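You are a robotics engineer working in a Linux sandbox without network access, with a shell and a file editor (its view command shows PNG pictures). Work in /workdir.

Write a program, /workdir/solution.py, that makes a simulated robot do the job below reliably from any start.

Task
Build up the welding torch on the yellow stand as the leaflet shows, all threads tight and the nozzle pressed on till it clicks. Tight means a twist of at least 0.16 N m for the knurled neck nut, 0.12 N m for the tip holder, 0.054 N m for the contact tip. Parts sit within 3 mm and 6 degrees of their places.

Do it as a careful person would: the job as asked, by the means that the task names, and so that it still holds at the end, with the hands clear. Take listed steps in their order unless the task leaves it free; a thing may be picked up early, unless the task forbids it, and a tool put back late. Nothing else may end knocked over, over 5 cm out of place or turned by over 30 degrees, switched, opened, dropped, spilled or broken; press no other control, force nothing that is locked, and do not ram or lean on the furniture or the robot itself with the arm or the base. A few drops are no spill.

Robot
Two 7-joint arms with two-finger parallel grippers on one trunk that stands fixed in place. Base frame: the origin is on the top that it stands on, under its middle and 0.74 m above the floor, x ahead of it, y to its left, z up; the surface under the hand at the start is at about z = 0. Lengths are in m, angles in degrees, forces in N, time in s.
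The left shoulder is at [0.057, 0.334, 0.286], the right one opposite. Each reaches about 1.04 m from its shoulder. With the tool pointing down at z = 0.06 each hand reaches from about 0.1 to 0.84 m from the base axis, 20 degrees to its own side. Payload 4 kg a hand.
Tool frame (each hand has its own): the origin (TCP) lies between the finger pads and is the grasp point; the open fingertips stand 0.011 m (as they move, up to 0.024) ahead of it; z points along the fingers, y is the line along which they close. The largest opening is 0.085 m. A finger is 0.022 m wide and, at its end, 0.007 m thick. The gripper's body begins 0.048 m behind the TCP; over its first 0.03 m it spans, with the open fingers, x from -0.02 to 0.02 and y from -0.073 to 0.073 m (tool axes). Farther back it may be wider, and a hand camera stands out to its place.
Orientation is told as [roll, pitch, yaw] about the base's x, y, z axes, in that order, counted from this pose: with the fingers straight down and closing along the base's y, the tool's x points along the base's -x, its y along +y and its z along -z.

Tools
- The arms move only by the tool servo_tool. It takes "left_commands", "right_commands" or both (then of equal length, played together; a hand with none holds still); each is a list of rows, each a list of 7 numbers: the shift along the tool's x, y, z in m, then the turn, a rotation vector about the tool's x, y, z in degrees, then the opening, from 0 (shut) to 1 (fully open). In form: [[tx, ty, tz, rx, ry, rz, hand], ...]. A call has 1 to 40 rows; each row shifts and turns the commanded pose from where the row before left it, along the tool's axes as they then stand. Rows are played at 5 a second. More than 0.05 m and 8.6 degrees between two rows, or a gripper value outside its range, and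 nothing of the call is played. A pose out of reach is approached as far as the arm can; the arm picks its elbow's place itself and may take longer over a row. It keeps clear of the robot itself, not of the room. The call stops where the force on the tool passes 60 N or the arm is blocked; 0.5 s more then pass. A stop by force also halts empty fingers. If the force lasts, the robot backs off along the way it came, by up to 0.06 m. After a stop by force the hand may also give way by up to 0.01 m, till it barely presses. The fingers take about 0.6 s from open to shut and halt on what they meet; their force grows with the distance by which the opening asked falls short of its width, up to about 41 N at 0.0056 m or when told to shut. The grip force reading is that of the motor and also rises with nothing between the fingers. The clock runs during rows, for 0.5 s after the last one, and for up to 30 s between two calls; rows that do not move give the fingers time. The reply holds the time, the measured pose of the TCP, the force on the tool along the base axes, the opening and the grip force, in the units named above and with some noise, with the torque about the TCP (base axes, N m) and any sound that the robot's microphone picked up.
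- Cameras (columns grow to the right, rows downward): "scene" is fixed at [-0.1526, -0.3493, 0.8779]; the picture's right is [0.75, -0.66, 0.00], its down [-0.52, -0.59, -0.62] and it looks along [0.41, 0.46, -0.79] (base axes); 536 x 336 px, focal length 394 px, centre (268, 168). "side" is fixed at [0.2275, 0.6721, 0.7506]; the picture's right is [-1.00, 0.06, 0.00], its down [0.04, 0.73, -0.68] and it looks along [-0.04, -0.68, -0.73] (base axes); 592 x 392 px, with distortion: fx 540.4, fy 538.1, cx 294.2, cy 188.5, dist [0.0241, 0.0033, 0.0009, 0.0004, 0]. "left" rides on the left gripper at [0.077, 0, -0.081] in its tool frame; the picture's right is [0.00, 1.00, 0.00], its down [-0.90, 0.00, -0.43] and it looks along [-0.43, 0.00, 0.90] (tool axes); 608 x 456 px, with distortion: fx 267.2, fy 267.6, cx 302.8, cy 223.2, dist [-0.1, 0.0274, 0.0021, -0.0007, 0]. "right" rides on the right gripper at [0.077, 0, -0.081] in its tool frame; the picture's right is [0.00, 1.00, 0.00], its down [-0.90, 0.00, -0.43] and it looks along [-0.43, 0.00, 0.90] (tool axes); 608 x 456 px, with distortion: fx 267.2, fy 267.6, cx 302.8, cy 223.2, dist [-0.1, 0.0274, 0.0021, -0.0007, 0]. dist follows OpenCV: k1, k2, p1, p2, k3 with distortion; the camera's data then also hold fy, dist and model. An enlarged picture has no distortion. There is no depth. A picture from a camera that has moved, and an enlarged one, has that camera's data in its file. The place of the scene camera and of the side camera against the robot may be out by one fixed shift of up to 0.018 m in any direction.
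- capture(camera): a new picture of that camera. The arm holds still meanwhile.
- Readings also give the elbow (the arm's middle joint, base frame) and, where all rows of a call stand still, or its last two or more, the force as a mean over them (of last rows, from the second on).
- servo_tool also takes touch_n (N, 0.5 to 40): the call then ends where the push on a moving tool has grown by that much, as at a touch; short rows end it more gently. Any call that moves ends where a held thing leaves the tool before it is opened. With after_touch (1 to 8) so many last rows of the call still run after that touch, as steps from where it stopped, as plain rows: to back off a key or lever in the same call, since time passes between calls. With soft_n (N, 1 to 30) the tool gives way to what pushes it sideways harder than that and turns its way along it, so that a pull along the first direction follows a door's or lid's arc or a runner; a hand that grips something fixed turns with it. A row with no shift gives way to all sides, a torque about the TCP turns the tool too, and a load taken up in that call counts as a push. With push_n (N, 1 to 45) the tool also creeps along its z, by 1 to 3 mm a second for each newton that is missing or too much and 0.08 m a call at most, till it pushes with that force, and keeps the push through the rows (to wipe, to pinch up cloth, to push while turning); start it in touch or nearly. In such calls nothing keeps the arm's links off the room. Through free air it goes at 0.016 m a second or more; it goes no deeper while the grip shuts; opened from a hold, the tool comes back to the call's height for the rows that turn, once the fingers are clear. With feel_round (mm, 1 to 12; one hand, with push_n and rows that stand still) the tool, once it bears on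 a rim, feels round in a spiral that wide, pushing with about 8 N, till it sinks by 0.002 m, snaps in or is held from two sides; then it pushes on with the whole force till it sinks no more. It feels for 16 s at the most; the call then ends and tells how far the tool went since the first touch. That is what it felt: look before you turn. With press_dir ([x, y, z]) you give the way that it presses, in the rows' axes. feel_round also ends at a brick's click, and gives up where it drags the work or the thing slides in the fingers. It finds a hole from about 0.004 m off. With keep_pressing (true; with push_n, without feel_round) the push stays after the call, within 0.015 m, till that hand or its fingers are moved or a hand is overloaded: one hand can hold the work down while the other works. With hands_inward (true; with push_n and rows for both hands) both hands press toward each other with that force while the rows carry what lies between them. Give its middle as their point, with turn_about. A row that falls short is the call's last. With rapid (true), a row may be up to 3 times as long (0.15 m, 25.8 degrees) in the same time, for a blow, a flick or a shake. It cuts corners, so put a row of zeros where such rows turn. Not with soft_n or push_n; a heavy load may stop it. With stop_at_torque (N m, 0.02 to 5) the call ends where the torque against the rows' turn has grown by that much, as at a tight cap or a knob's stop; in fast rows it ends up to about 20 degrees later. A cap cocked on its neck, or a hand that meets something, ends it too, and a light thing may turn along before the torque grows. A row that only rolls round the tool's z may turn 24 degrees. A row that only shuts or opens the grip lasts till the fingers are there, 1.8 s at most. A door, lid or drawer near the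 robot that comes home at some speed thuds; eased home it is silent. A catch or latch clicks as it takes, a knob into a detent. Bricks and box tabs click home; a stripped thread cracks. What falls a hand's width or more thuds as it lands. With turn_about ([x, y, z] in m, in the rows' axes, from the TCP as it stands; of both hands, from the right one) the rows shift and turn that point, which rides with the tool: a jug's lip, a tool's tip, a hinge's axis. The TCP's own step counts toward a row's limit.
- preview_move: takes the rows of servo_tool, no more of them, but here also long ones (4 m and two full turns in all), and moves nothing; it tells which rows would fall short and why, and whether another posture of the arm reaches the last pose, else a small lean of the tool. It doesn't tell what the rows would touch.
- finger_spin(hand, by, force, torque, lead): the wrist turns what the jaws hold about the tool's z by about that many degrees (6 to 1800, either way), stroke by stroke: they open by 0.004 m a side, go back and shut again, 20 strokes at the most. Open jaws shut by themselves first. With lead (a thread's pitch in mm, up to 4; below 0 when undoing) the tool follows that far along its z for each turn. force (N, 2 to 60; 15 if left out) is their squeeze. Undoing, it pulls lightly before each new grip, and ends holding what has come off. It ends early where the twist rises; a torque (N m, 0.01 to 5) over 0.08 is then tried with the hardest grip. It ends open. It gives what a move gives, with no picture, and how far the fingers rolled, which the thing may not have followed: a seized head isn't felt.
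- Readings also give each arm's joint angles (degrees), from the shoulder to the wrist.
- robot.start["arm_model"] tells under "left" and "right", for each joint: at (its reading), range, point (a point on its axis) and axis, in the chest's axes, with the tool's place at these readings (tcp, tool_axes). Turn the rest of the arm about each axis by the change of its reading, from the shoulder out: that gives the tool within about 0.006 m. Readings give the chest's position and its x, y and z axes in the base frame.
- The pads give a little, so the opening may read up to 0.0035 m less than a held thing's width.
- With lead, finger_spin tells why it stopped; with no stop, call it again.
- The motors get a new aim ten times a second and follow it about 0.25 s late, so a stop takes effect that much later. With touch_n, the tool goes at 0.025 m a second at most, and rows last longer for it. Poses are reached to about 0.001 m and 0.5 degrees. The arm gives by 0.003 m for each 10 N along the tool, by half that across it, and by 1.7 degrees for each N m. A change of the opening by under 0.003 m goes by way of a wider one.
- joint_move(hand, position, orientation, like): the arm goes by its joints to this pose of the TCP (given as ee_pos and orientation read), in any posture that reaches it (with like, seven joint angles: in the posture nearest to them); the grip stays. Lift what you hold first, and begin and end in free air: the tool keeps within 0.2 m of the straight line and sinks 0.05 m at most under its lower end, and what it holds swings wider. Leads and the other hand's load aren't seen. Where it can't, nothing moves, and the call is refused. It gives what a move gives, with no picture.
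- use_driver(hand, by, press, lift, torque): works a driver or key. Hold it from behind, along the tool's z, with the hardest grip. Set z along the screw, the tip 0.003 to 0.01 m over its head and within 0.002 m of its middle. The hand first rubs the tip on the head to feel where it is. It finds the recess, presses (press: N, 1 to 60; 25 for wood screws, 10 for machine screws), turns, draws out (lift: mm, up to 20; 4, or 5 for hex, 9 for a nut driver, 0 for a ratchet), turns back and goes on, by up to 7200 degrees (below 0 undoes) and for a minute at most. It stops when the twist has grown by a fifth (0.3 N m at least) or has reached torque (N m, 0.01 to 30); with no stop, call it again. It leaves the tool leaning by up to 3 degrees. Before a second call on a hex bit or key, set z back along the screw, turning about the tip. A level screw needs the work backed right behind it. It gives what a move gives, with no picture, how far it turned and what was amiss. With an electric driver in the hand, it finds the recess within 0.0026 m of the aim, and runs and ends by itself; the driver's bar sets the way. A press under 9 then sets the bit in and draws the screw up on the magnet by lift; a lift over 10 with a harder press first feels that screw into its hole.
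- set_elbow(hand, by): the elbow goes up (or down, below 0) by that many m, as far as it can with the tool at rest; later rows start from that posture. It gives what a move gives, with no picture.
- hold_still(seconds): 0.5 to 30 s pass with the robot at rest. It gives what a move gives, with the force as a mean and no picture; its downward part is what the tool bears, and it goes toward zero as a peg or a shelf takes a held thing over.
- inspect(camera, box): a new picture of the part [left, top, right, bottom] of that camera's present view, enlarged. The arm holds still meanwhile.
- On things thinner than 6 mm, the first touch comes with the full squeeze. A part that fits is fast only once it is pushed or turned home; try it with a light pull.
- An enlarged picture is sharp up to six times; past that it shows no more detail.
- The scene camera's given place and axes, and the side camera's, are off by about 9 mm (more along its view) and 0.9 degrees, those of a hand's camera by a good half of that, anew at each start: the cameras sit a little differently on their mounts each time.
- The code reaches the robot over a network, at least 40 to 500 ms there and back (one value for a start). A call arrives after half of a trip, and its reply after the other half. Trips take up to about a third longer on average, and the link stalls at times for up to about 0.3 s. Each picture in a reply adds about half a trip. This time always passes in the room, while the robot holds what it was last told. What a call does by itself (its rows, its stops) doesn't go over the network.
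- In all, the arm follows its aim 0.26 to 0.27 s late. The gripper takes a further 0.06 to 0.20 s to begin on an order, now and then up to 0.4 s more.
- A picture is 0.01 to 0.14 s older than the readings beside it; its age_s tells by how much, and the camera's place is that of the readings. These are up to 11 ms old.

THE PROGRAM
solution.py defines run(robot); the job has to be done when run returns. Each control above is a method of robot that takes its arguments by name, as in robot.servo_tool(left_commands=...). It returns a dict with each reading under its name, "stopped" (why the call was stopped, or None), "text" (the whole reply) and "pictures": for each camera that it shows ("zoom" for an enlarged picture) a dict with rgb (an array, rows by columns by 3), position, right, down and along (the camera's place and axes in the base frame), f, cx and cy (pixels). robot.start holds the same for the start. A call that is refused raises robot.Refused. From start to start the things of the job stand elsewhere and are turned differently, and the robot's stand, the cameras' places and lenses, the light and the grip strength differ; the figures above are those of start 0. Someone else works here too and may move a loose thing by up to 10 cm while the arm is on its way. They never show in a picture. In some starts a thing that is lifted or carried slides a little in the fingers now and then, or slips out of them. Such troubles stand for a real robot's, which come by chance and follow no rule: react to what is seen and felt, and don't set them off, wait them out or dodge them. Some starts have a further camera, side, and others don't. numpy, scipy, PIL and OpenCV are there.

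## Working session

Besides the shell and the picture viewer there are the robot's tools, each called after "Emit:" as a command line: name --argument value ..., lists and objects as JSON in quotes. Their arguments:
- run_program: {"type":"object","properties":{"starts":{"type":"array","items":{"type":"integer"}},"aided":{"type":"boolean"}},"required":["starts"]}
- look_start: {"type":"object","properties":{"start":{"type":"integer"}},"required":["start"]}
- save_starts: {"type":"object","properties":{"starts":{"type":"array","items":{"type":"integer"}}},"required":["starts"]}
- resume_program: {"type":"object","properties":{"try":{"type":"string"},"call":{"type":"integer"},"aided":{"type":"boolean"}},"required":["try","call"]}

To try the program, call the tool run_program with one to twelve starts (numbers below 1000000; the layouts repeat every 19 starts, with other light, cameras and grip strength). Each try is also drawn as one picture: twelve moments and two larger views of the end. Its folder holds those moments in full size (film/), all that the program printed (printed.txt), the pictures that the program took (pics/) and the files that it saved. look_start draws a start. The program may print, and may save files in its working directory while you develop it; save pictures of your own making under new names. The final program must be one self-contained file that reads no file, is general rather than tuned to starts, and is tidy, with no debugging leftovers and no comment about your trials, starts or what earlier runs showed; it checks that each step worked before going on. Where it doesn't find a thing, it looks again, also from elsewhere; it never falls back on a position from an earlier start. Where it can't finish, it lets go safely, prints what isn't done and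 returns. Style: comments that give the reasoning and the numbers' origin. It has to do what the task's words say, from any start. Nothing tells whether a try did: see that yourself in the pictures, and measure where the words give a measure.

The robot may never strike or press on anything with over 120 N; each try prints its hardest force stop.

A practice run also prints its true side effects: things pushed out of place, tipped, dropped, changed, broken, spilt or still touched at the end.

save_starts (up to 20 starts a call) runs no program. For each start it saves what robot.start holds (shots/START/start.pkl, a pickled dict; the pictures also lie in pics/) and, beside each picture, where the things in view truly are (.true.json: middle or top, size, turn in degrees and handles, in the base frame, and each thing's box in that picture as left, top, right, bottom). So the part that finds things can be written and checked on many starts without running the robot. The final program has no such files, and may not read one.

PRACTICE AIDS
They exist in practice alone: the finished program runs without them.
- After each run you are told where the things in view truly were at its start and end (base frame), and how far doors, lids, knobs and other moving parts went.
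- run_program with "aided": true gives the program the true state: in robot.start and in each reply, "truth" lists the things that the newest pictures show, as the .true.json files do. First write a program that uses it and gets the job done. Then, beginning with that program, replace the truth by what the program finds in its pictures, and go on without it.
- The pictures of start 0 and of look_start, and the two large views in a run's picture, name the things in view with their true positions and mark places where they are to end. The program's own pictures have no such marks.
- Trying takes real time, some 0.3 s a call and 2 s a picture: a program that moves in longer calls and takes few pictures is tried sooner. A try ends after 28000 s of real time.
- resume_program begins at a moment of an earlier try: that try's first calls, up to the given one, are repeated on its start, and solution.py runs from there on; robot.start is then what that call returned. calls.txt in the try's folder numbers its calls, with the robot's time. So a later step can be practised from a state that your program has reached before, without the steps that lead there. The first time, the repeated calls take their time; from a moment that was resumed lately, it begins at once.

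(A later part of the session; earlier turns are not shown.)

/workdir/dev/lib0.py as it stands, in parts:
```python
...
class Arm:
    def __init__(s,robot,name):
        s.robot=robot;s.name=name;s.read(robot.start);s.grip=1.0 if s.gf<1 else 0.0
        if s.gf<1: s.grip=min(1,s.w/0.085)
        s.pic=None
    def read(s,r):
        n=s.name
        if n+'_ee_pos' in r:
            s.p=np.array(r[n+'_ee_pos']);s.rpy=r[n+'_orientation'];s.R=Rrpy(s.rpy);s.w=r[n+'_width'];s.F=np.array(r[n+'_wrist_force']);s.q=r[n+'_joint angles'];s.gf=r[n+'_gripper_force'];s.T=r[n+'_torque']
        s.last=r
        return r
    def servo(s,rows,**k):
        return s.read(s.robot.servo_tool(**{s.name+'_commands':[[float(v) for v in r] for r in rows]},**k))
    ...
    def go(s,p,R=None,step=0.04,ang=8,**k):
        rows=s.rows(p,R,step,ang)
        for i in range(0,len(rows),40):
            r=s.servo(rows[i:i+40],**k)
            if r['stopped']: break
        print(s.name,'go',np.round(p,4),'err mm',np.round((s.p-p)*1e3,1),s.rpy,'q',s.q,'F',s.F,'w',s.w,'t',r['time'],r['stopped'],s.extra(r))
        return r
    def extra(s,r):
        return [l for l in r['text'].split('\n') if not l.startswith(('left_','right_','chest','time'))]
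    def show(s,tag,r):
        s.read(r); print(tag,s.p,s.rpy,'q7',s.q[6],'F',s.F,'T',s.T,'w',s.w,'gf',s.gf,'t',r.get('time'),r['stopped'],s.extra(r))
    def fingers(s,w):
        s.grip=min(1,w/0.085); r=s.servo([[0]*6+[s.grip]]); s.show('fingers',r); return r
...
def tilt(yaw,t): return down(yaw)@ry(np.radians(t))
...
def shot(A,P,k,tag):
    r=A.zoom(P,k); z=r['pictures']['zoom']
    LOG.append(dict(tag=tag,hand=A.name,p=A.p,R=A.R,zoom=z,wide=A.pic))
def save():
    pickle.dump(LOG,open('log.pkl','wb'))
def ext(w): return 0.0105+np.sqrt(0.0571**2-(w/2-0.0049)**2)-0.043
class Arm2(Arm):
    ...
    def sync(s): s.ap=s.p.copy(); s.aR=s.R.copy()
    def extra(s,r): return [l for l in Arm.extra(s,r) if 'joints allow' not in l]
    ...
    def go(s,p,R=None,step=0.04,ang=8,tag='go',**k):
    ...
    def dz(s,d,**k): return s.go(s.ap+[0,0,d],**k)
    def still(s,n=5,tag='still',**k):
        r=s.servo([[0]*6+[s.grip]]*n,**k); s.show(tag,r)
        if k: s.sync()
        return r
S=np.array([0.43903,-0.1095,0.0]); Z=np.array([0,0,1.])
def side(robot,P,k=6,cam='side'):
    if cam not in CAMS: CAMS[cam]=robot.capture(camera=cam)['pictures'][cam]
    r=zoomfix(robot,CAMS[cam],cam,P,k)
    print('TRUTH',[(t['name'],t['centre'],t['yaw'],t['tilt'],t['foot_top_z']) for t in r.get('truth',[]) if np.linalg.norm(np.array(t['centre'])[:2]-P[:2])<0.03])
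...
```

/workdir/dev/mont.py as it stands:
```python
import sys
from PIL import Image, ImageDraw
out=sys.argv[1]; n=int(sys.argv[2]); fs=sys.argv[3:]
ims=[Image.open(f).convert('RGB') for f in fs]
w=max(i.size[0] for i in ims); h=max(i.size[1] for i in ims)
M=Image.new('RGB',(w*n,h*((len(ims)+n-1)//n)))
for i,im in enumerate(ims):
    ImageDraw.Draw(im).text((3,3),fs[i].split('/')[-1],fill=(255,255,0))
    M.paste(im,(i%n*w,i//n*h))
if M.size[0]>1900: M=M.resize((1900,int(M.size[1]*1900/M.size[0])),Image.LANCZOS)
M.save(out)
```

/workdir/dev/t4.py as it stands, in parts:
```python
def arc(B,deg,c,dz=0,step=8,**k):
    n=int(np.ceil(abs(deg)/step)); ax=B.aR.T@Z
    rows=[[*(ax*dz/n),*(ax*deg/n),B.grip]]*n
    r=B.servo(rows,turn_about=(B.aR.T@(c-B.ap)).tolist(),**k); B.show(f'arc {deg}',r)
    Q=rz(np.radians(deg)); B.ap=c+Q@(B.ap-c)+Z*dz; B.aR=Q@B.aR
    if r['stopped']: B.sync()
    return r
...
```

View /workdir/dev/m.png

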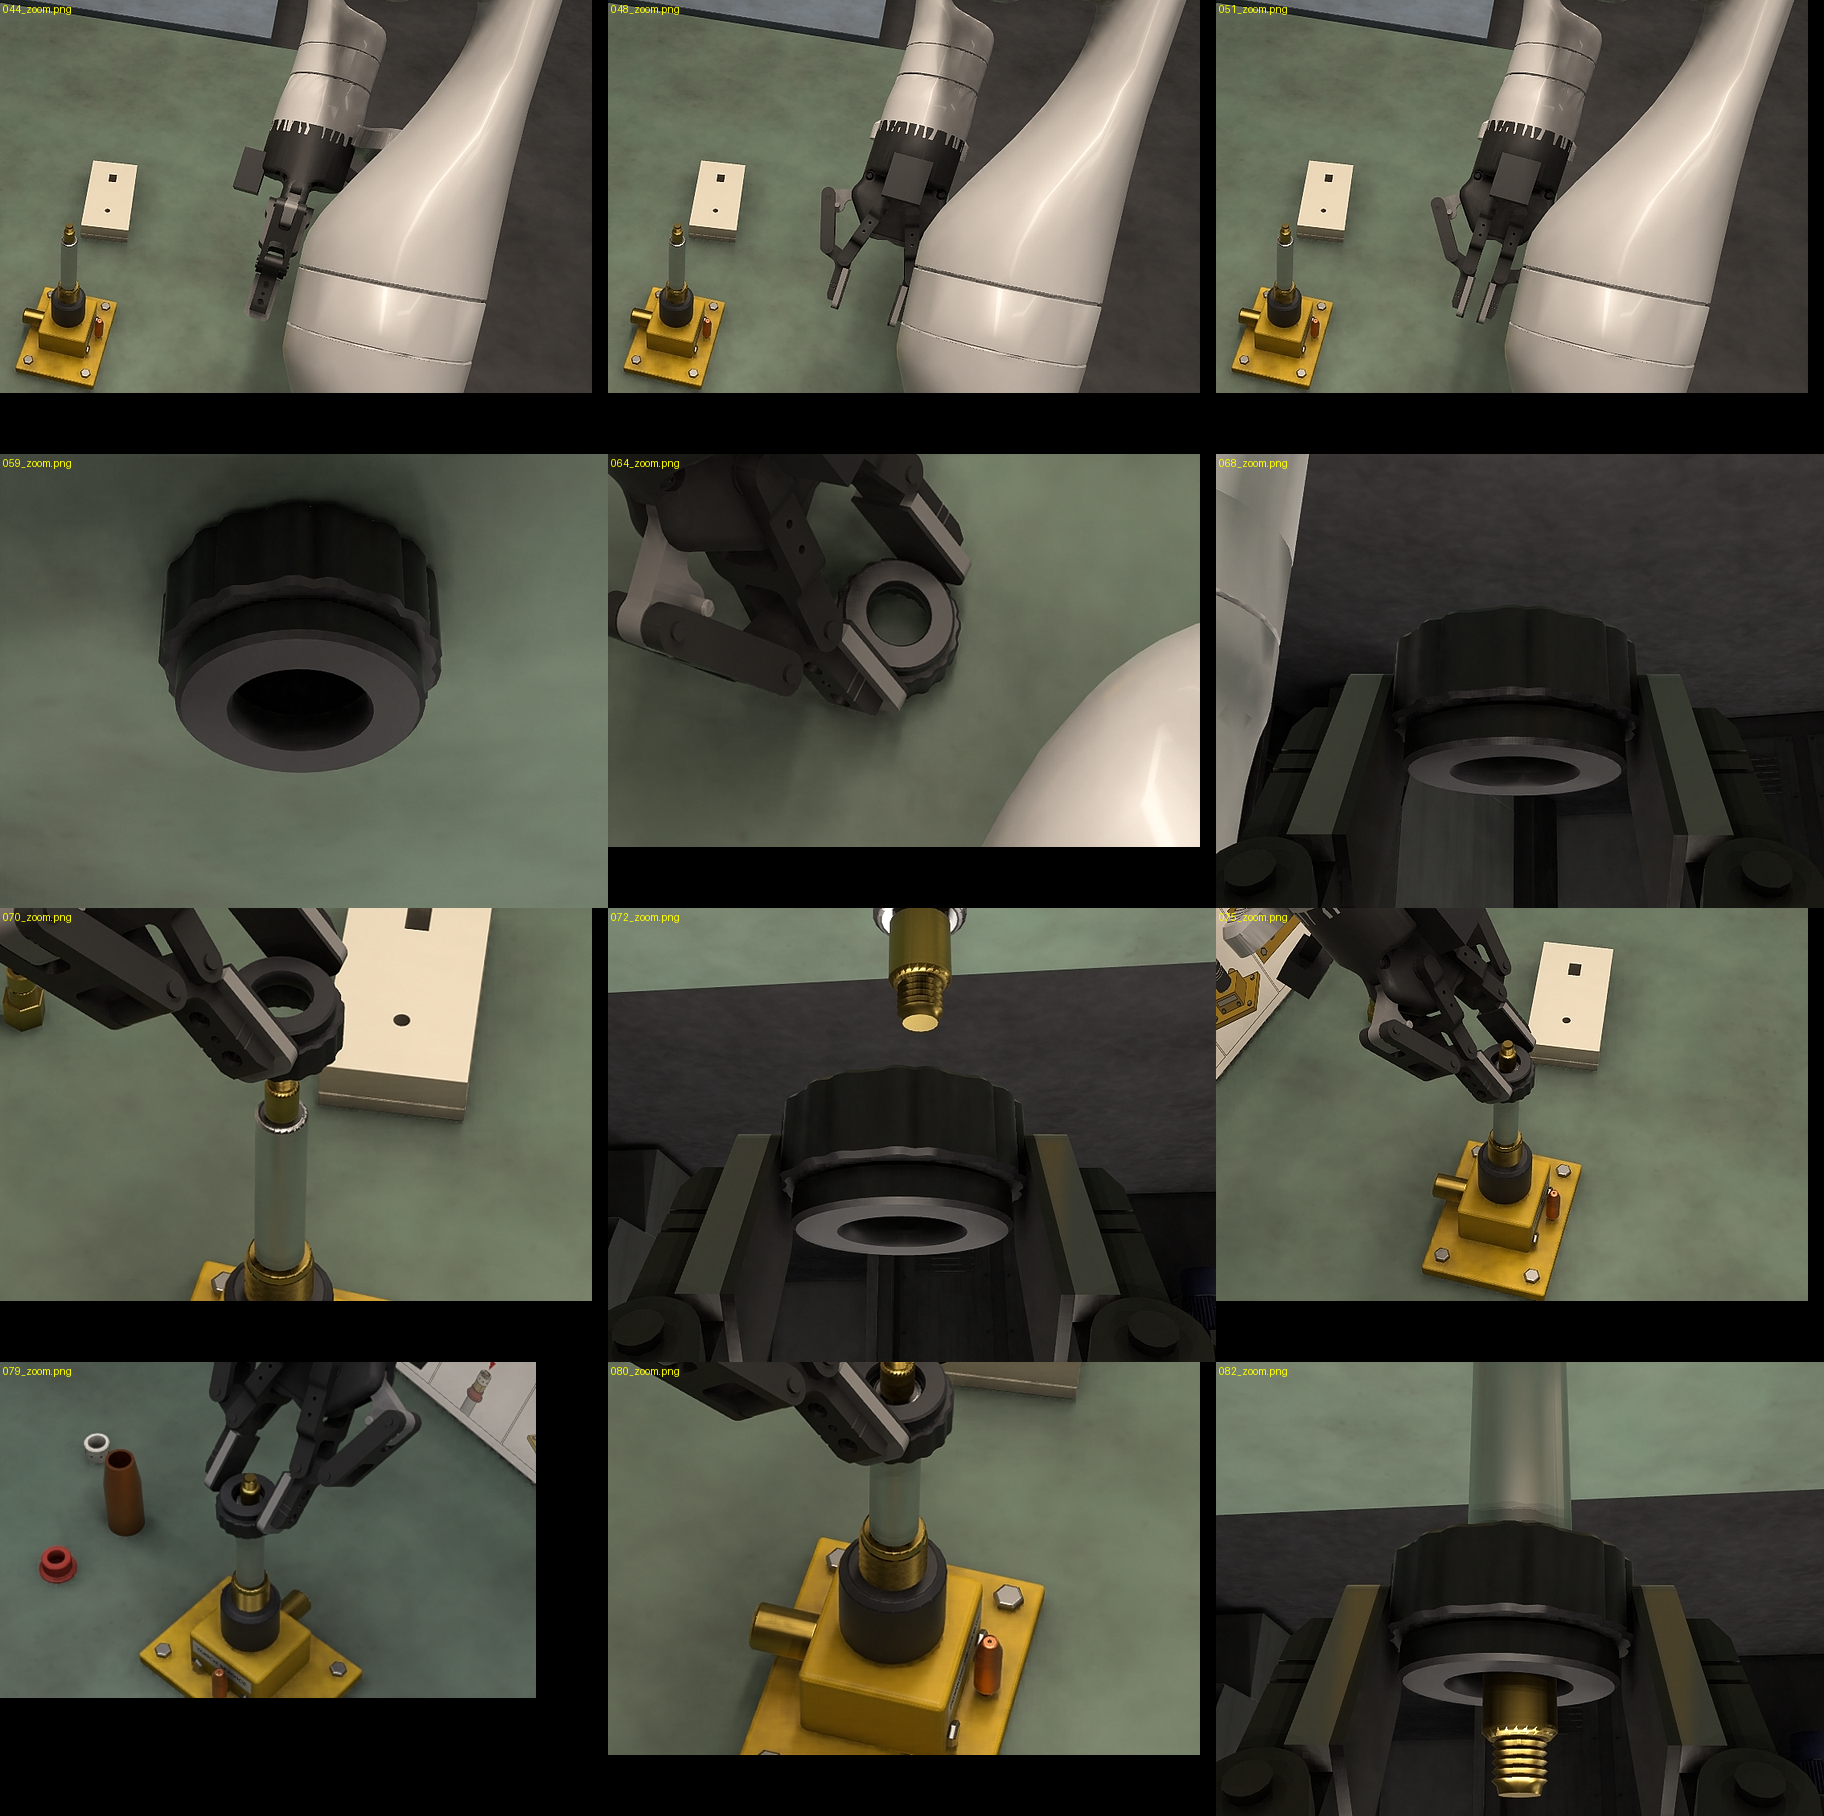

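```bash
cd /workdir; sed -n 1,8p dev/t4.py | head -7 >> dev/lib0.py; cat >> dev/lib0.py <<'E'
def _show(s,tag,r):
    s.read(r); print(tag,s.p,s.rpy,'F',s.F,'T',s.T,'w',s.w,'gf',s.gf,'t',r.get('time'),[x[:200] for x in s.extra(r)])
Arm.show=_show
E
cat > dev/t5.py <<'E'
def run(robot):
    A=Arm2(robot,'right');B=Arm2(robot,'left'); print(list(robot.start))
    B.grip=0;B.show('h',robot.hold_still(seconds=0.5));B.sync()
    S[0]=0.4396
    pd=(B.R.T@-Z).tolist()
    B.still(push_n=5,feel_round=3,press_dir=pd,tag='feel'); side(robot,S+Z*0.15,3)
    B.dz(0.11-B.p[2],step=0.005,touch_n=3); side(robot,S+Z*0.15,3,'scene'); side(robot,S+Z*0.1);shot(B,S+Z*0.1,3,'nut on')
    c=S+Z*0.1
    for i in range(4):
        r=arc(B,-50 if i==0 else -90,c,dz=-0.0008,stop_at_torque=0.25)
        side(robot,S+Z*0.1)
        if r['stopped']: break
        B.fingers(0.05); arc(B,90,c); B.fingers(0)
    shot(B,S+Z*0.1,3,'nut on')
    save()
E
python3 - <<'E'
s=open('/workdir/dev/lib0.py').read()
s=s.replace("s.robot=robot;s.name=name;s.read(robot.start);","s.robot=robot;s.name=name;s.read(robot.start if name+'_ee_pos' in robot.start else robot.hold_still(seconds=0.5));")
open('/workdir/dev/lib0.py','w').write(s)
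E
cat dev/lib0.py dev/t5.py > solution.py
```

```text
(no output)
```

Emit:
resume_program --try "006_start2" --call 65 --aided true

```text
start 2: the program ran to its end; ended at 184 s after 32 calls; force stops 0; side effects: ts nut is still touched; picture: runs/007_start2/film.png
truly, at the start (base frame, m): torch neck middle [0.689, -0.104, 0.065], turned 7.0 degrees; insulator middle [0.282, -0.137, 0.007], turned -116.0 degrees; gas diffuser middle [0.224, -0.041, 0.007], turned 152.0 degrees; knurled neck nut middle [0.202, -0.266, 0.01], turned -85.0 degrees; tip holder middle [0.612, 0.046, 0.014], turned 160.0 degrees; contact tip middle [0.445, -0.145, 0.026], turned -161.0 degrees; gas nozzle middle [0.287, -0.074, 0.034], turned -143.0 degrees; leaflet middle [0.506, 0.246, 0.133], turned -11.0 degrees; nylon block middle [0.659, -0.108, 0.012], turned 7.0 degrees
truly, at the end (base frame, m): torch neck middle [0.44, -0.11, 0.138], turned 0.0 degrees; insulator middle [0.282, -0.137, 0.007], turned -116.0 degrees; gas diffuser middle [0.224, -0.041, 0.007], turned 152.0 degrees; knurled neck nut middle [0.44, -0.11, 0.101], turned -36.0 degrees; tip holder middle [0.612, 0.046, 0.014], turned 160.0 degrees; contact tip middle [0.445, -0.145, 0.026], turned -161.0 degrees; gas nozzle middle [0.287, -0.074, 0.034], turned -143.0 degrees; nylon block middle [0.659, -0.108, 0.012], turned 7.0 degrees; leaflet middle [0.506, 0.246, 0.133], turned -11.0 degrees
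-0.3, -38.1, -144.6] F [-0.7  0.   2.7] T [-0.07, 0.06, -0.01] w 0.0368 gf 30.7 t 140.5 []
TRUTH [('torch neck', [0.441, -0.108, 0.139], 0.0, 3, [0.083, 0.194]), ('knurled neck nut', [0.441, -0.108, 0.106], -128.0, 0, [0.097, 0.116])]
fingers [ 0.4492 -0.1026  0.1241] [-0.2, -38.1, -144.6] F [ 0.2 -0.3  0.4] T [-0.01, -0.03, -0.01] w 0.0499 gf 0.0 t 143.0 []
arc 90 [ 0.4357 -0.0989  0.123 ] [0.3, -37.9, -55.0] F [ 0.1 -0.7  0. ] T [-0.01, -0.01, -0.02] w 0.0499 gf 0.1 t 147.0 []
fingers [ 0.4335 -0.1009  0.1238] [-0.1, -38.1, -54.8] F [-2.8 -1.5  0.7] T [-0.01, 0.02, -0.01] w 0.0366 gf 31.9 t 148.9 []
arc -90 [ 0.449  -0.1033  0.1232] [-0.5, -38.0, -144.5] F [-1.7  0.9  1.4] T [0.16, 0.13, -0.05] w 0.0366 gf 31.5 t 152.7 []
TRUTH [('torch neck', [0.44, -0.11, 0.138], 0.0, 0, [0.083, 0.193]), ('knurled neck nut', [0.44, -0.11, 0.102], 144.0, 0, [0.092, 0.111])]
fingers [ 0.4497 -0.1033  0.1233] [-0.5, -38.0, -144.4] F [-0.1 -0.1  0.1] T [0.01, 0.0, -0.01] w 0.0496 gf 0.1 t 154.7 []
arc 90 [ 0.4361 -0.1003  0.1227] [-0.1, -38.3, -54.7] F [ 0.7 -0.1  0.2] T [0.02, 0.07, -0.02] w 0.0496 gf 0.1 t 158.8 []
fingers [ 0.4341 -0.1015  0.1233] [-0.2, -38.3, -55.0] F [-2.6 -2.3  0.1] T [-0.11, 0.2, 0.04] w 0.0373 gf 31.5 t 160.9 []
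arc -90 [ 0.4482 -0.1039  0.1226] [-0.6, -38.1, -144.3] F [-2.2  0.6  3. ] T [0.09, 0.12, -0.03] w 0.0373 gf 31.4 t 164.9 []
TRUTH [('torch neck', [0.44, -0.11, 0.138], 0.0, 0, [0.083, 0.193]), ('knurled neck nut', [0.44, -0.11, 0.101], 54.0, 0, [0.092, 0.111])]
fingers [ 0.449  -0.1045  0.1214] [0.1, -38.1, -144.6] F [0.  0.4 0.4] T [-0.02, 0.02, -0.01] w 0.0499 gf 0.0 t 166.7 []
arc 90 [ 0.4364 -0.1001  0.122 ] [-0.1, -38.0, -54.9] F [ 0.   0.1 -0.7] T [-0.03, -0.02, -0.03] w 0.0499 gf 0.1 t 170.6 []
fingers [ 0.4342 -0.1018  0.1227] [-0.3, -38.1, -54.7] F [-2.8 -2.7  0.1] T [0.0, 0.04, -0.01] w 0.0371 gf 31.7 t 172.1 []
arc -90 [ 0.4483 -0.1039  0.1222] [-0.7, -38.1, -144.2] F [-1.5  1.   2.1] T [0.2, 0.13, 0.03] w 0.0371 gf 31.7 t 175.7 []
TRUTH [('torch neck', [0.44, -0.11, 0.138], 0.0, 0, [0.083, 0.193]), ('knurled neck nut', [0.44, -0.11, 0.101], -36.0, 0, [0.092, 0.111])]
fingers [ 0.4491 -0.1047  0.1212] [-0.1, -38.0, -144.7] F [ 0.6  0.9 -0.3] T [-0.02, -0.02, -0.02] w 0.05 gf 0.0 t 177.5 []
arc 90 [ 0.4353 -0.1016  0.1206] [0.2, -38.3, -54.8] F [0.1 0.6 0. ] T [-0.01, -0.01, -0.02] w 0.05 gf 0.0 t 181.1 []
fingers [ 0.4345 -0.1021  0.1211] [0.1, -38.3, -55.0] F [-1.4 -0.4  1.1] T [-0.06, 0.08, -0.02] w 0.0372 gf 31.7 t 182.6 []
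```

```bash
cd /workdir; head -14 runs/007*/printed.txt | cut -c1-400; tail -3 runs/007*/calls.txt; python3 dev/mont.py dev/m.png 4 runs/007*/pics/*zoom.png
```

```text
['stopped', 'text', 'time', 'left_ee_pos', 'left_orientation', 'left_wrist_force', 'left_torque', 'left_width', 'left_gripper_force', 'left_joint angles', 'left_elbow', 'right_ee_pos', 'right_orientation', 'right_wrist_force', 'right_torque', 'right_width', 'right_gripper_force', 'right_joint angles', 'right_elbow', 'chest position', 'chest axes', '2.92 times; it has an f, cx and cy of its own', '
h [ 0.4387 -0.1002  0.1861] [0.3, -38.1, -95.3] F [ 0.1 -0.9  0.7] T [0.03, -0.03, -0.01] w 0.0371 gf 30.8 t 113.3 []
feel [ 0.4417 -0.0994  0.1861] [0.2, -38.1, -94.7] F [ 0.4 -0.3  4.9] T [-0.07, -0.04, 0.01] w 0.0371 gf 30.8 t 130.8 ['the left tool went since the first touch: [0.0024, 0.0012, 0.0001]']
TRUTH [('torch neck', [0.44, -0.109, 0.138], 1.0, 1, [0.083, 0.193]), ('knurled neck nut', [0.441, -0.108, 0.165], -77.0, 2, [0.155, 0.175])]
go err [-0.7 -0.4 12.8] [ 0.441  -0.0998  0.1228] [-0.2, -38.1, -94.5] F [-1.5 -2.2 -1.9] T [-0.25, 0.01, 0.02] w 0.0368 gf 30.6 t 135.6 ["stopped in row 14 (left hand): the force on the tool changed by as much as was asked; the commanded pose now lies on the row's line, as far along as the tool got"]
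TRUTH [('torch neck', [0.44, -0.109, 0.138], 0.0, 1, [0.083, 0.193]), ('knurled neck nut', [0.44, -0.109, 0.106], -77.0, 0, [0.097, 0.116])]
TRUTH [('torch neck', [0.44, -0.109, 0.138], 0.0, 1, [0.083, 0.193]), ('knurled neck nut', [0.44, -0.109, 0.106], -77.0, 0, [0.097, 0.116])]
arc -50 [ 0.449  -0.1029  0.1245] [-0.3, -38.1, -144.6] F [-0.7  0.   2.7] T [-0.07, 0.06, -0.01] w 0.0368 gf 30.7 t 140.5 []
TRUTH [('torch neck', [0.441, -0.108, 0.139], 0.0, 3, [0.083, 0.194]), ('knurled neck nut', [0.441, -0.108, 0.106], -128.0, 0, [0.097, 0.116])]
fingers [ 0.4492 -0.1026  0.1241] [-0.2, -38.1, -144.6] F [ 0.2 -0.3  0.4] T [-0.01, -0.03, -0.01] w 0.0499 gf 0.0 t 143.0 []
arc 90 [ 0.4357 -0.0989  0.123 ] [0.3, -37.9, -55.0] F [ 0.1 -0.7  0. ] T [-0.01, -0.01, -0.02] w 0.0499 gf 0.1 t 147.0 []
fingers [ 0.4335 -0.1009  0.1238] [-0.1, -38.1, -54.8] F [-2.8 -1.5  0.7] T [-0.01, 0.02, -0.01] w 0.0366 gf 31.9 t 148.9 []
arc -90 [ 0.449  -0.1033  0.1232] [-0.5, -38.0, -144.5] F [-1.7  0.9  1.4] T [0.16, 0.13, -0.05] w 0.0366 gf 31.5 t 152.7 []
TRUTH [('torch neck', [0.44, -0.11, 0.138], 0.0, 0, [0.083, 0.193]), ('knurled neck nut', [0.44, -0.11, 0.102], 144.0, 0, [0.092, 0.111])]
95 182.6 s servo_tool
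96 183.0 s capture
97 183.5 s inspect
```

View /workdir/dev/m.png

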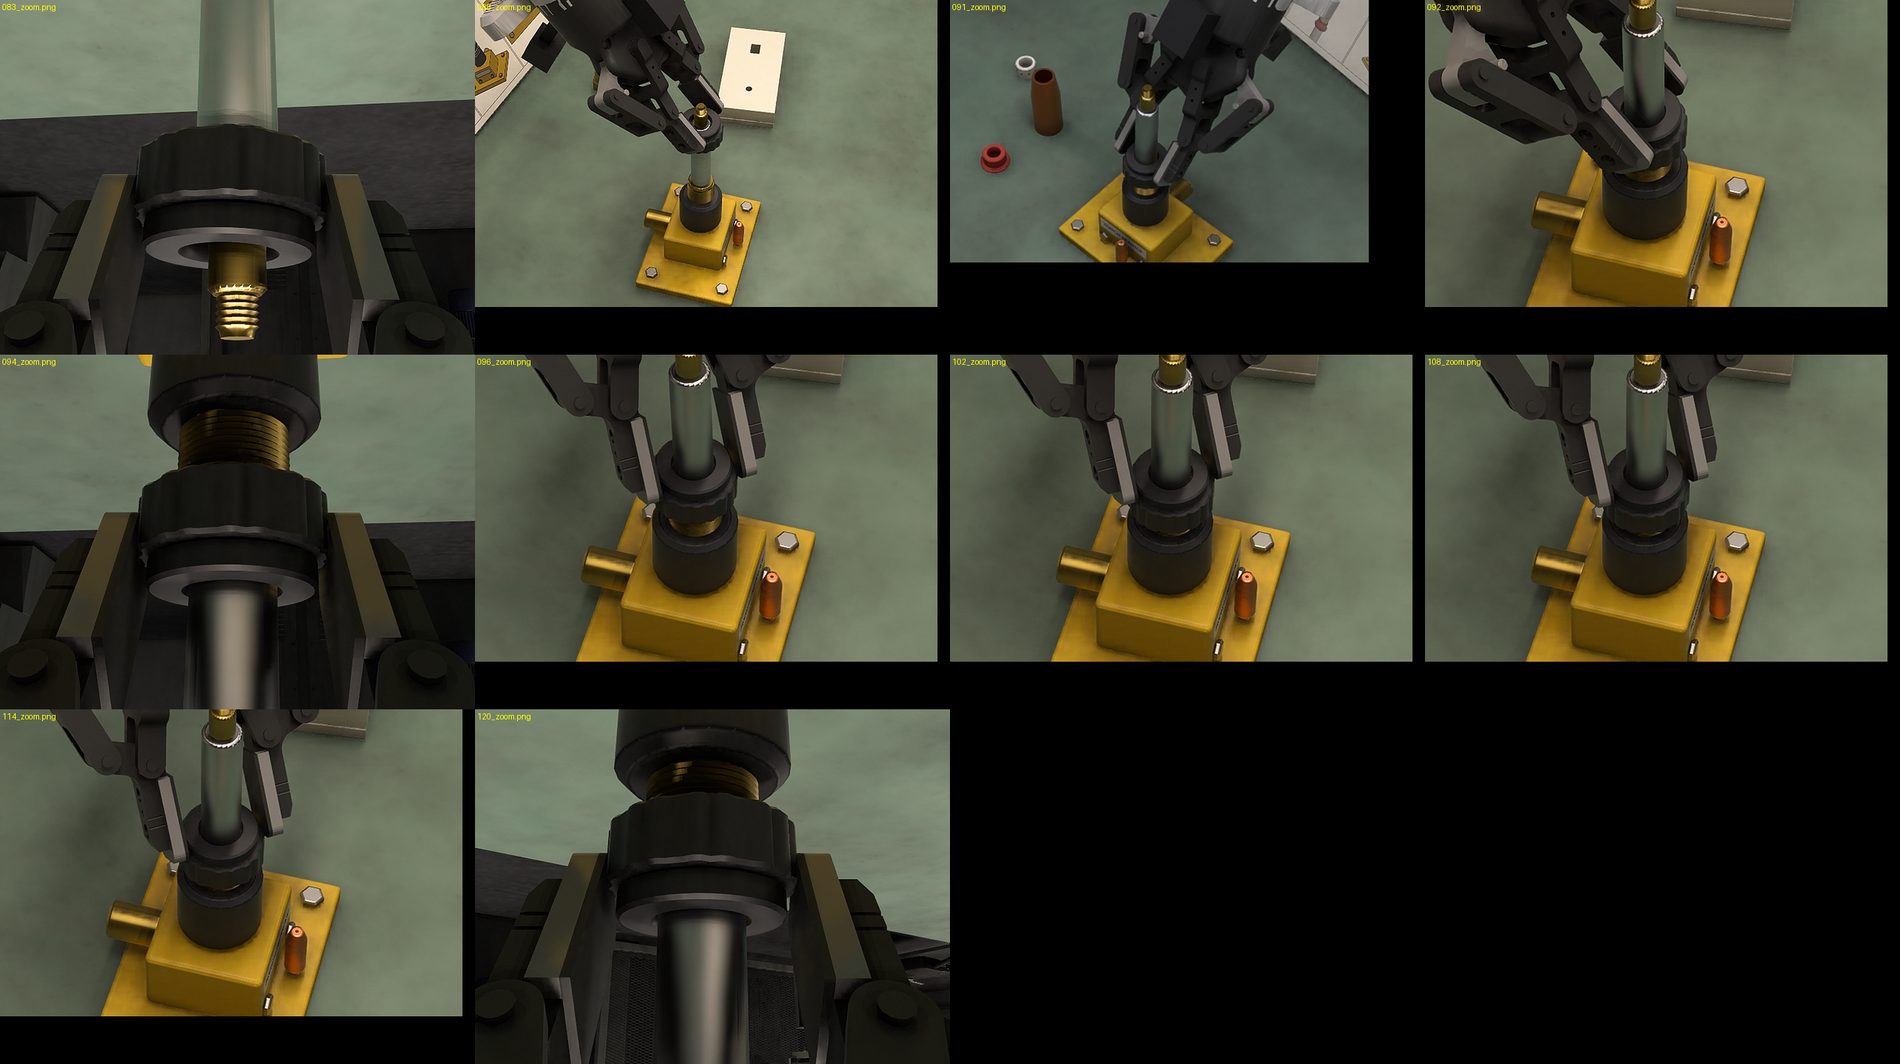

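```bash
cd /workdir; cat >> dev/lib0.py <<'E'
S=np.array([0.4397,-0.1098,0.0])
def tz(B,n=6):
    r=B.servo([[0]*6+[B.grip]]*n); t=np.array(B.T)+np.cross(B.p-S,B.F); return round(t[2],3)
def tru(robot,name,cam='side'):
    r=robot.capture(camera=cam)
    print('   TRUTH',[(t['name'],t['centre'],t['yaw'],t['tilt'],t['foot_top_z']) for t in r.get('truth',[]) if any(n in t['name'] for n in name.split(','))])
E
cat > dev/t6.py <<'E'
def run(robot):
    B=Arm2(robot,'left'); B.grip=0
    c=S+Z*0.1
    def pose(yaw,z):
        R=tilt(yaw,-38); return S+Z*z+Z*0.008-R[:,2]*ext(0.038)+R[:,2]*np.array([1,1,0])*0.008,R
    z=0.0915
    B.fingers(0.05);B.go(*pose(-50,z)); B.fingers(0)
    for i in range(20):
        r=arc(B,-96,c,dz=-0.0004,stop_at_torque=0.15); z-=0.0004
        if i%3==0 or r['stopped']: tru(robot,'nut')
        if r['stopped']: break
        B.fingers(0.05); arc(B,96,c); B.fingers(0)
    print('tz',[tz(B) for i in range(3)],B.last['text'])
    B.show('hold',robot.hold_still(seconds=3)); print(B.last['text'])
    y=B.rpy[2]; B.fingers(0.05); arc(B,-50-y,c); B.go(*pose(-50,z)); print('open',[tz(B) for i in range(3)]); B.fingers(0);print('shut',[tz(B) for i in range(3)])
    for i in range(14):
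        arc(B,-6,c,step=2); print('tz',[tz(B) for i in range(2)]); tru(robot,'nut')
E
cat dev/lib0.py dev/t6.py > solution.py
```

```text
(no output)
```

Emit:
resume_program --try "007_start2" --call 97 --aided true

```text
start 2: the program ran to its end; ended at 396 s after 110 calls; force stops 0; side effects: ts nut is still touched; ts leaflet is still touched; picture: runs/008_start2/film.png
truly, at the start (base frame, m): torch neck middle [0.689, -0.104, 0.065], turned 7.0 degrees; insulator middle [0.282, -0.137, 0.007], turned -116.0 degrees; gas diffuser middle [0.224, -0.041, 0.007], turned 152.0 degrees; knurled neck nut middle [0.202, -0.266, 0.01], turned -85.0 degrees; tip holder middle [0.612, 0.046, 0.014], turned 160.0 degrees; contact tip middle [0.445, -0.145, 0.026], turned -161.0 degrees; gas nozzle middle [0.287, -0.074, 0.034], turned -143.0 degrees; leaflet middle [0.506, 0.246, 0.133], turned -11.0 degrees; nylon block middle [0.659, -0.108, 0.012], turned 7.0 degrees
truly, at the end (base frame, m): torch neck middle [0.44, -0.11, 0.138], turned 0.0 degrees; insulator middle [0.282, -0.137, 0.007], turned -116.0 degrees; gas diffuser middle [0.224, -0.041, 0.007], turned 152.0 degrees; knurled neck nut middle [0.44, -0.11, 0.098], turned -126.0 degrees; tip holder middle [0.612, 0.046, 0.014], turned 160.0 degrees; contact tip middle [0.445, -0.145, 0.026], turned -161.0 degrees; gas nozzle middle [0.287, -0.074, 0.034], turned -143.0 degrees; nylon block middle [0.659, -0.108, 0.012], turned 7.0 degrees; leaflet middle [0.503, 0.222, 0.133], turned -6.0 degrees
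69 gf 31.2 t 335.8 []
tz [np.float64(0.201), np.float64(0.19)]
   TRUTH [('knurled neck nut', [0.44, -0.11, 0.098], -126.0, 0, [0.088, 0.107])]
arc -6 [ 0.4395 -0.1023  0.114 ] [-0.5, -37.9, -84.6] F [ 2.8  0.5 -0.1] T [0.0, 0.14, 0.62] w 0.0372 gf 31.4 t 341.9 []
tz [np.float64(0.428), np.float64(0.349)]
   TRUTH [('knurled neck nut', [0.44, -0.11, 0.098], -126.0, 0, [0.088, 0.107])]
arc -6 [ 0.4401 -0.1027  0.114 ] [-0.2, -37.9, -91.4] F [3.4 1.1 0.4] T [0.08, 0.1, 0.43] w 0.0381 gf 31.7 t 348.1 []
tz [np.float64(0.225), np.float64(0.114)]
   TRUTH [('knurled neck nut', [0.44, -0.11, 0.098], -126.0, 0, [0.088, 0.107])]
arc -6 [ 0.4409 -0.1029  0.1141] [0.0, -38.0, -97.5] F [4.2 1.  0.2] T [0.03, -0.02, 0.29] w 0.0381 gf 31.5 t 354.3 []
tz [np.float64(0.232), np.float64(0.242)]
   TRUTH [('knurled neck nut', [0.44, -0.11, 0.098], -126.0, 0, [0.088, 0.107])]
arc -6 [ 0.4412 -0.1042  0.1141] [-0.1, -38.0, -104.3] F [ 2.2 -1.7  0.6] T [-0.05, -0.13, 0.08] w 0.0373 gf 31.8 t 360.6 []
tz [np.float64(-0.055), np.float64(-0.186)]
   TRUTH [('knurled neck nut', [0.44, -0.11, 0.098], -126.0, 0, [0.088, 0.107])]
arc -6 [ 0.4423 -0.1032  0.1144] [0.1, -38.0, -109.5] F [ 3.6 -0.3  0.7] T [0.01, -0.02, 0.34] w 0.0371 gf 31.8 t 366.8 []
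tz [np.float64(0.269), np.float64(0.432)]
   TRUTH [('knurled neck nut', [0.44, -0.11, 0.098], -126.0, 0, [0.088, 0.107])]
arc -6 [ 0.4429 -0.1035  0.1142] [-0.5, -38.1, -115.0] F [1.7 0.6 0. ] T [0.07, 0.06, 0.58] w 0.0371 gf 31.7 t 372.9 []
tz [np.float64(0.551), np.float64(0.293)]
   TRUTH [('knurled neck nut', [0.44, -0.11, 0.098], -126.0, 0, [0.088, 0.107])]
arc -6 [ 0.4431 -0.1052  0.1141] [-0.2, -38.5, -121.8] F [-0.2 -3.9  0.6] T [-0.01, 0.09, 0.42] w 0.0379 gf 31.8 t 379.0 ['the left upper arm leant on something, up to 9 N']
tz [np.float64(0.33), np.float64(0.332)]
   TRUTH [('knurled neck nut', [0.44, -0.11, 0.098], -126.0, 0, [0.088, 0.107])]
arc -6 [ 0.444  -0.1048  0.1143] [-0.3, -38.2, -127.8] F [ 0.5  1.1 -0.2] T [-0.01, -0.02, 0.27] w 0.0379 gf 32.0 t 385.2 ['the left upper arm leant on something, up to 16 N']
tz [np.float64(0.232), np.float64(0.137)]
   TRUTH [('knurled neck nut', [0.44, -0.11, 0.098], -126.0, 0, [0.088, 0.107])]
arc -6 [ 0.445  -0.1049  0.1139] [0.0, -38.3, -133.9] F [0.7 0.1 1.1] T [-0.07, -0.06, 0.16] w 0.0379 gf 32.1 t 391.2 ['the left upper arm leant on something, up to 4 N']
tz [np.float64(0.051), np.float64(-0.017)]
   TRUTH [('knurled neck nut', [0.44, -0.11, 0.098], -126.0, 0, [0.088, 0.107])]
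```

```bash
cd /workdir; grep -v "^fingers\|^arc 96\|^right_\|^chest" runs/008*/printed.txt | sed 's/np.float64//g' | cut -c1-260 | head -75; tail -3 runs/008*/calls.txt
```

```text
go err [0.8 0.  0.1] [ 0.4346 -0.1028  0.1176] [-0.1, -37.9, -49.7] F [ 0.3  0.1 -0.4] T [0.0, 0.02, -0.01] w 0.0499 gf 0.1 t 186.1 []
arc -96 [ 0.4477 -0.1048  0.1174] [-0.6, -38.1, -145.7] F [-1.9 -3.6  1.1] T [0.06, 0.07, 0.04] w 0.037 gf 31.9 t 191.7 []
   TRUTH [('knurled neck nut', [0.44, -0.11, 0.101], -131.0, 0, [0.091, 0.11])]
arc -96 [ 0.4482 -0.1044  0.1174] [-0.5, -38.0, -145.7] F [-1.1 -2.   0.2] T [-0.03, -0.03, -0.05] w 0.0367 gf 30.0 t 203.5 []
arc -96 [ 0.449  -0.1038  0.1179] [-0.4, -38.0, -145.7] F [1.8 1.3 2.3] T [-0.02, 0.01, -0.05] w 0.0367 gf 32.0 t 214.3 []
arc -96 [ 0.4485 -0.1043  0.1175] [-0.2, -37.9, -145.9] F [-0.4 -2.3 -0.2] T [-0.02, 0.03, 0.08] w 0.0374 gf 31.6 t 225.3 []
   TRUTH [('knurled neck nut', [0.44, -0.11, 0.1], -46.0, 0, [0.09, 0.109])]
arc -96 [ 0.4475 -0.1047  0.1173] [-0.6, -38.3, -145.4] F [-2.  -3.1  0.1] T [0.0, 0.03, 0.04] w 0.0381 gf 31.9 t 236.2 []
arc -96 [ 0.4482 -0.1044  0.1175] [-0.6, -38.1, -145.8] F [-0.2 -3.8  0.5] T [0.2, 0.16, -0.04] w 0.0381 gf 31.5 t 247.0 []
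arc -96 [ 0.4481 -0.1044  0.1169] [-0.7, -37.9, -145.4] F [ 0.9 -2.1  0. ] T [0.27, 0.06, -0.01] w 0.0378 gf 32.2 t 257.5 []
   TRUTH [('knurled neck nut', [0.44, -0.11, 0.098], 27.0, 0, [0.089, 0.108])]
arc -96 [ 0.4476 -0.1048  0.1172] [-0.7, -38.2, -145.6] F [-1.9 -4.2  0.5] T [0.13, 0.14, 0.03] w 0.0366 gf 31.9 t 268.1 []
arc -96 [ 0.4453 -0.0978  0.1175] [-0.6, -37.9, -112.9] F [-1.2  2.8 -0.2] T [-0.09, -0.21, 0.02] w 0.0369 gf 30.5 t 279.0 ['stopped in row 10 (left hand): the torque grew by the amount asked; the commanded pose is now the measured one']
   TRUTH [('knurled neck nut', [0.44, -0.11, 0.098], -126.0, 0, [0.088, 0.107])]
tz [(0.009), (-0.003), (0.038)] time: 285.8
left_ee_pos: [0.4453, -0.0978, 0.1175]
left_orientation: [-0.7, -37.9, -112.9]
left_wrist_force: [-1.0, 2.8, 0.7]
left_mean force: [-1.24, 2.83, 1.12]
left_torque: [-0.05, -0.08, 0.01]
left_width: 0.0369
left_gripper_force: 29.8
left_joint angles: [23.1, 46.3, -9.4, 87.9, -41.8, 50.5, -67.8]
left_elbow: [0.3424, 0.2159, 0.5762]
left joints allow a turn about the tool's z of: [320.0, -120.0]
hold [ 0.4453 -0.0978  0.1175] [-0.7, -37.9, -112.9] F [-1.4  2.8  1.2] T [-0.04, -0.11, 0.01] w 0.0369 gf 30.5 t 289.7 []
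time: 289.7
left_ee_pos: [0.4453, -0.0978, 0.1175]
left_orientation: [-0.7, -37.9, -112.9]
left_wrist_force: [-1.4, 2.8, 1.2]
left_mean force: [-1.15, 2.73, 1.13]
left_torque: [-0.04, -0.11, 0.01]
left_width: 0.0369
left_gripper_force: 30.5
left_joint angles: [23.1, 46.3, -9.4, 87.9, -41.8, 50.5, -67.8]
left_elbow: [0.3424, 0.2159, 0.5762]
arc 62.900000000000006 [ 0.4304 -0.1011  0.1179] [-0.9, -37.7, -50.0] F [0.5 0.2 0.1] T [0.02, 0.0, -0.04] w 0.0508 gf 0.1 t 294.0 []
go err [-1.3 -1.4 -0.3] [ 0.4325 -0.1042  0.1136] [-0.1, -37.6, -50.0] F [ 0.5  0.3 -0.2] T [0.01, -0.03, -0.02] w 0.0508 gf 0.0 t 295.1 []
open [(0.013), (-0.005), (0.049)]
shut [(0.136), (0.129), (0.083)]
arc -6 [ 0.4352 -0.103   0.1139] [-0.5, -37.7, -54.3] F [2.9 3.5 0.2] T [-0.08, 0.05, 0.68] w 0.0371 gf 32.1 t 311.1 []
tz [(0.499), (0.431)]
   TRUTH [('knurled neck nut', [0.44, -0.11, 0.098], -126.0, 0, [0.088, 0.107])]
arc -6 [ 0.4364 -0.1029  0.114 ] [-0.2, -37.9, -61.2] F [3.  2.4 0.6] T [-0.02, 0.1, 0.5] w 0.0375 gf 31.5 t 317.3 []
tz [(0.31), (0.309)]
   TRUTH [('knurled neck nut', [0.44, -0.11, 0.098], -126.0, 0, [0.088, 0.107])]
arc -6 [ 0.4371 -0.1026  0.1138] [-0.2, -37.6, -67.4] F [ 4.2  2.3 -0.2] T [0.06, -0.02, 0.34] w 0.038 gf 32.0 t 323.5 []
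tz [(0.283), (0.27)]
   TRUTH [('knurled neck nut', [0.44, -0.11, 0.098], -126.0, 0, [0.088, 0.107])]
arc -6 [ 0.4377 -0.1022  0.1138] [0.0, -37.7, -73.6] F [2.  2.4 0.3] T [0.11, -0.18, 0.19] w 0.0375 gf 31.6 t 329.6 []
tz [(0.136), (0.056)]
   TRUTH [('knurled neck nut', [0.44, -0.11, 0.098], -126.0, 0, [0.088, 0.107])]
arc -6 [ 0.4388 -0.1022  0.114 ] [0.1, -37.5, -79.6] F [ 2.3  2.  -0.5] T [0.17, -0.15, 0.24] w 0.0369 gf 31.2 t 335.8 []
tz [(0.201), (0.19)]
   TRUTH [('knurled neck nut', [0.44, -0.11, 0.098], -126.0, 0, [0.088, 0.107])]
arc -6 [ 0.4395 -0.1023  0.114 ] [-0.5, -37.9, -84.6] F [ 2.8  0.5 -0.1] T [0.0, 0.14, 0.62] w 0.0372 gf 31.4 t 341.9 []
tz [(0.428), (0.349)]
   TRUTH [('knurled neck nut', [0.44, -0.11, 0.098], -126.0, 0, [0.088, 0.107])]
arc -6 [ 0.4401 -0.1027  0.114 ] [-0.2, -37.9, -91.4] F [3.4 1.1 0.4] T [0.08, 0.1, 0.43] w 0.0381 gf 31.7 t 348.1 []
tz [(0.225), (0.114)]
   TRUTH [('knurled neck nut', [0.44, -0.11, 0.098], -126.0, 0, [0.088, 0.107])]
arc -6 [ 0.4409 -0.1029  0.1141] [0.0, -38.0, -97.5] F [4.2 1.  0.2] T [0.03, -0.02, 0.29] w 0.0381 gf 31.5 t 354.3 []
tz [(0.232), (0.242)]
   TRUTH [('knurled neck nut', [0.44, -0.11, 0.098], -126.0, 0, [0.088, 0.107])]
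arc -6 [ 0.4412 -0.1042  0.1141] [-0.1, -38.0, -104.3] F [ 2.2 -1.7  0.6] T [-0.05, -0.13, 0.08] w 0.0373 gf 31.8 t 360.6 []
tz [(-0.055), (-0.186)]
   TRUTH [('knurled neck nut', [0.44, -0.11, 0.098], -126.0, 0, [0.088, 0.107])]
arc -6 [ 0.4423 -0.1032  0.1144] [0.1, -38.0, -109.5] F [ 3.6 -0.3  0.7] T [0.01, -0.02, 0.34] w 0.0371 gf 31.8 t 366.8 []
tz [(0.269), (0.432)]
   TRUTH [('knurled neck nut', [0.44, -0.11, 0.098], -126.0, 0, [0.088, 0.107])]
arc -6 [ 0.4429 -0.1035  0.1142] [-0.5, -38.1, -115.0] F [1.7 0.6 0. ] T [0.07, 0.06, 0.58] w 0.0371 gf 31.7 t 372.9 []
tz [(0.551), (0.293)]
   TRUTH [('knurled neck nut', [0.44, -0.11, 0.098], -126.0, 0, [0.088, 0.107])]
arc -6 [ 0.4431 -0.1052  0.1141] [-0.2, -38.5, -121.8] F [-0.2 -3.9  0.6] T [-0.01, 0.09, 0.42] w 0.0379 gf 31.8 t 379.0 ['the left upper arm leant on something, up to 9 N']
tz [(0.33), (0.332)]
205 393.3 s servo_tool
206 395.4 s servo_tool
207 395.7 s capture
```

View /workdir/runs/008_start2/film.png

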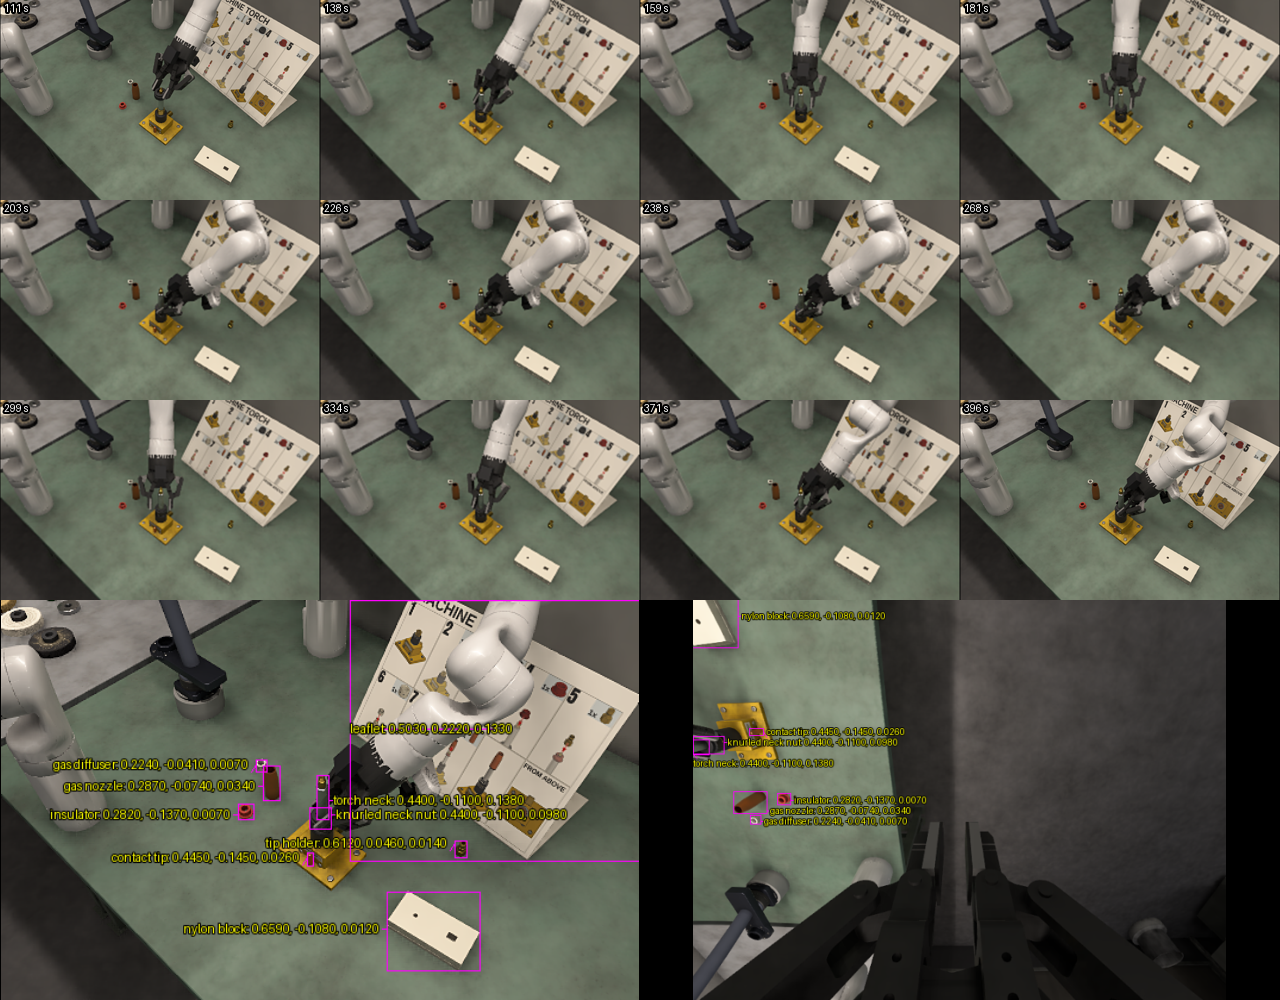

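```bash
cd /workdir; grep -n " 2[789][0-9]\.\| 3[01][0-9]\." runs/008*/calls.txt | tr '\n' ';'
```

```text
133:133 270.2 s servo_tool;134:134 273.8 s servo_tool;135:135 275.8 s servo_tool;136:136 279.0 s servo_tool;137:137 279.3 s capture;138:138 281.6 s servo_tool;139:139 283.7 s servo_tool;140:140 285.8 s servo_tool;141:141 289.7 s hold_still;142:142 290.9 s servo_tool;143:143 294.0 s servo_tool;144:144 295.1 s servo_tool;145:145 297.1 s servo_tool;146:146 299.2 s servo_tool;147:147 301.3 s servo_tool;148:148 303.4 s servo_tool;149:149 305.5 s servo_tool;150:150 307.6 s servo_tool;151:151 309.6 s servo_tool;152:152 311.1 s servo_tool;153:153 313.2 s servo_tool;154:154 315.3 s servo_tool;155:155 315.7 s capture;156:156 317.3 s servo_tool;157:157 319.4 s servo_tool;
```

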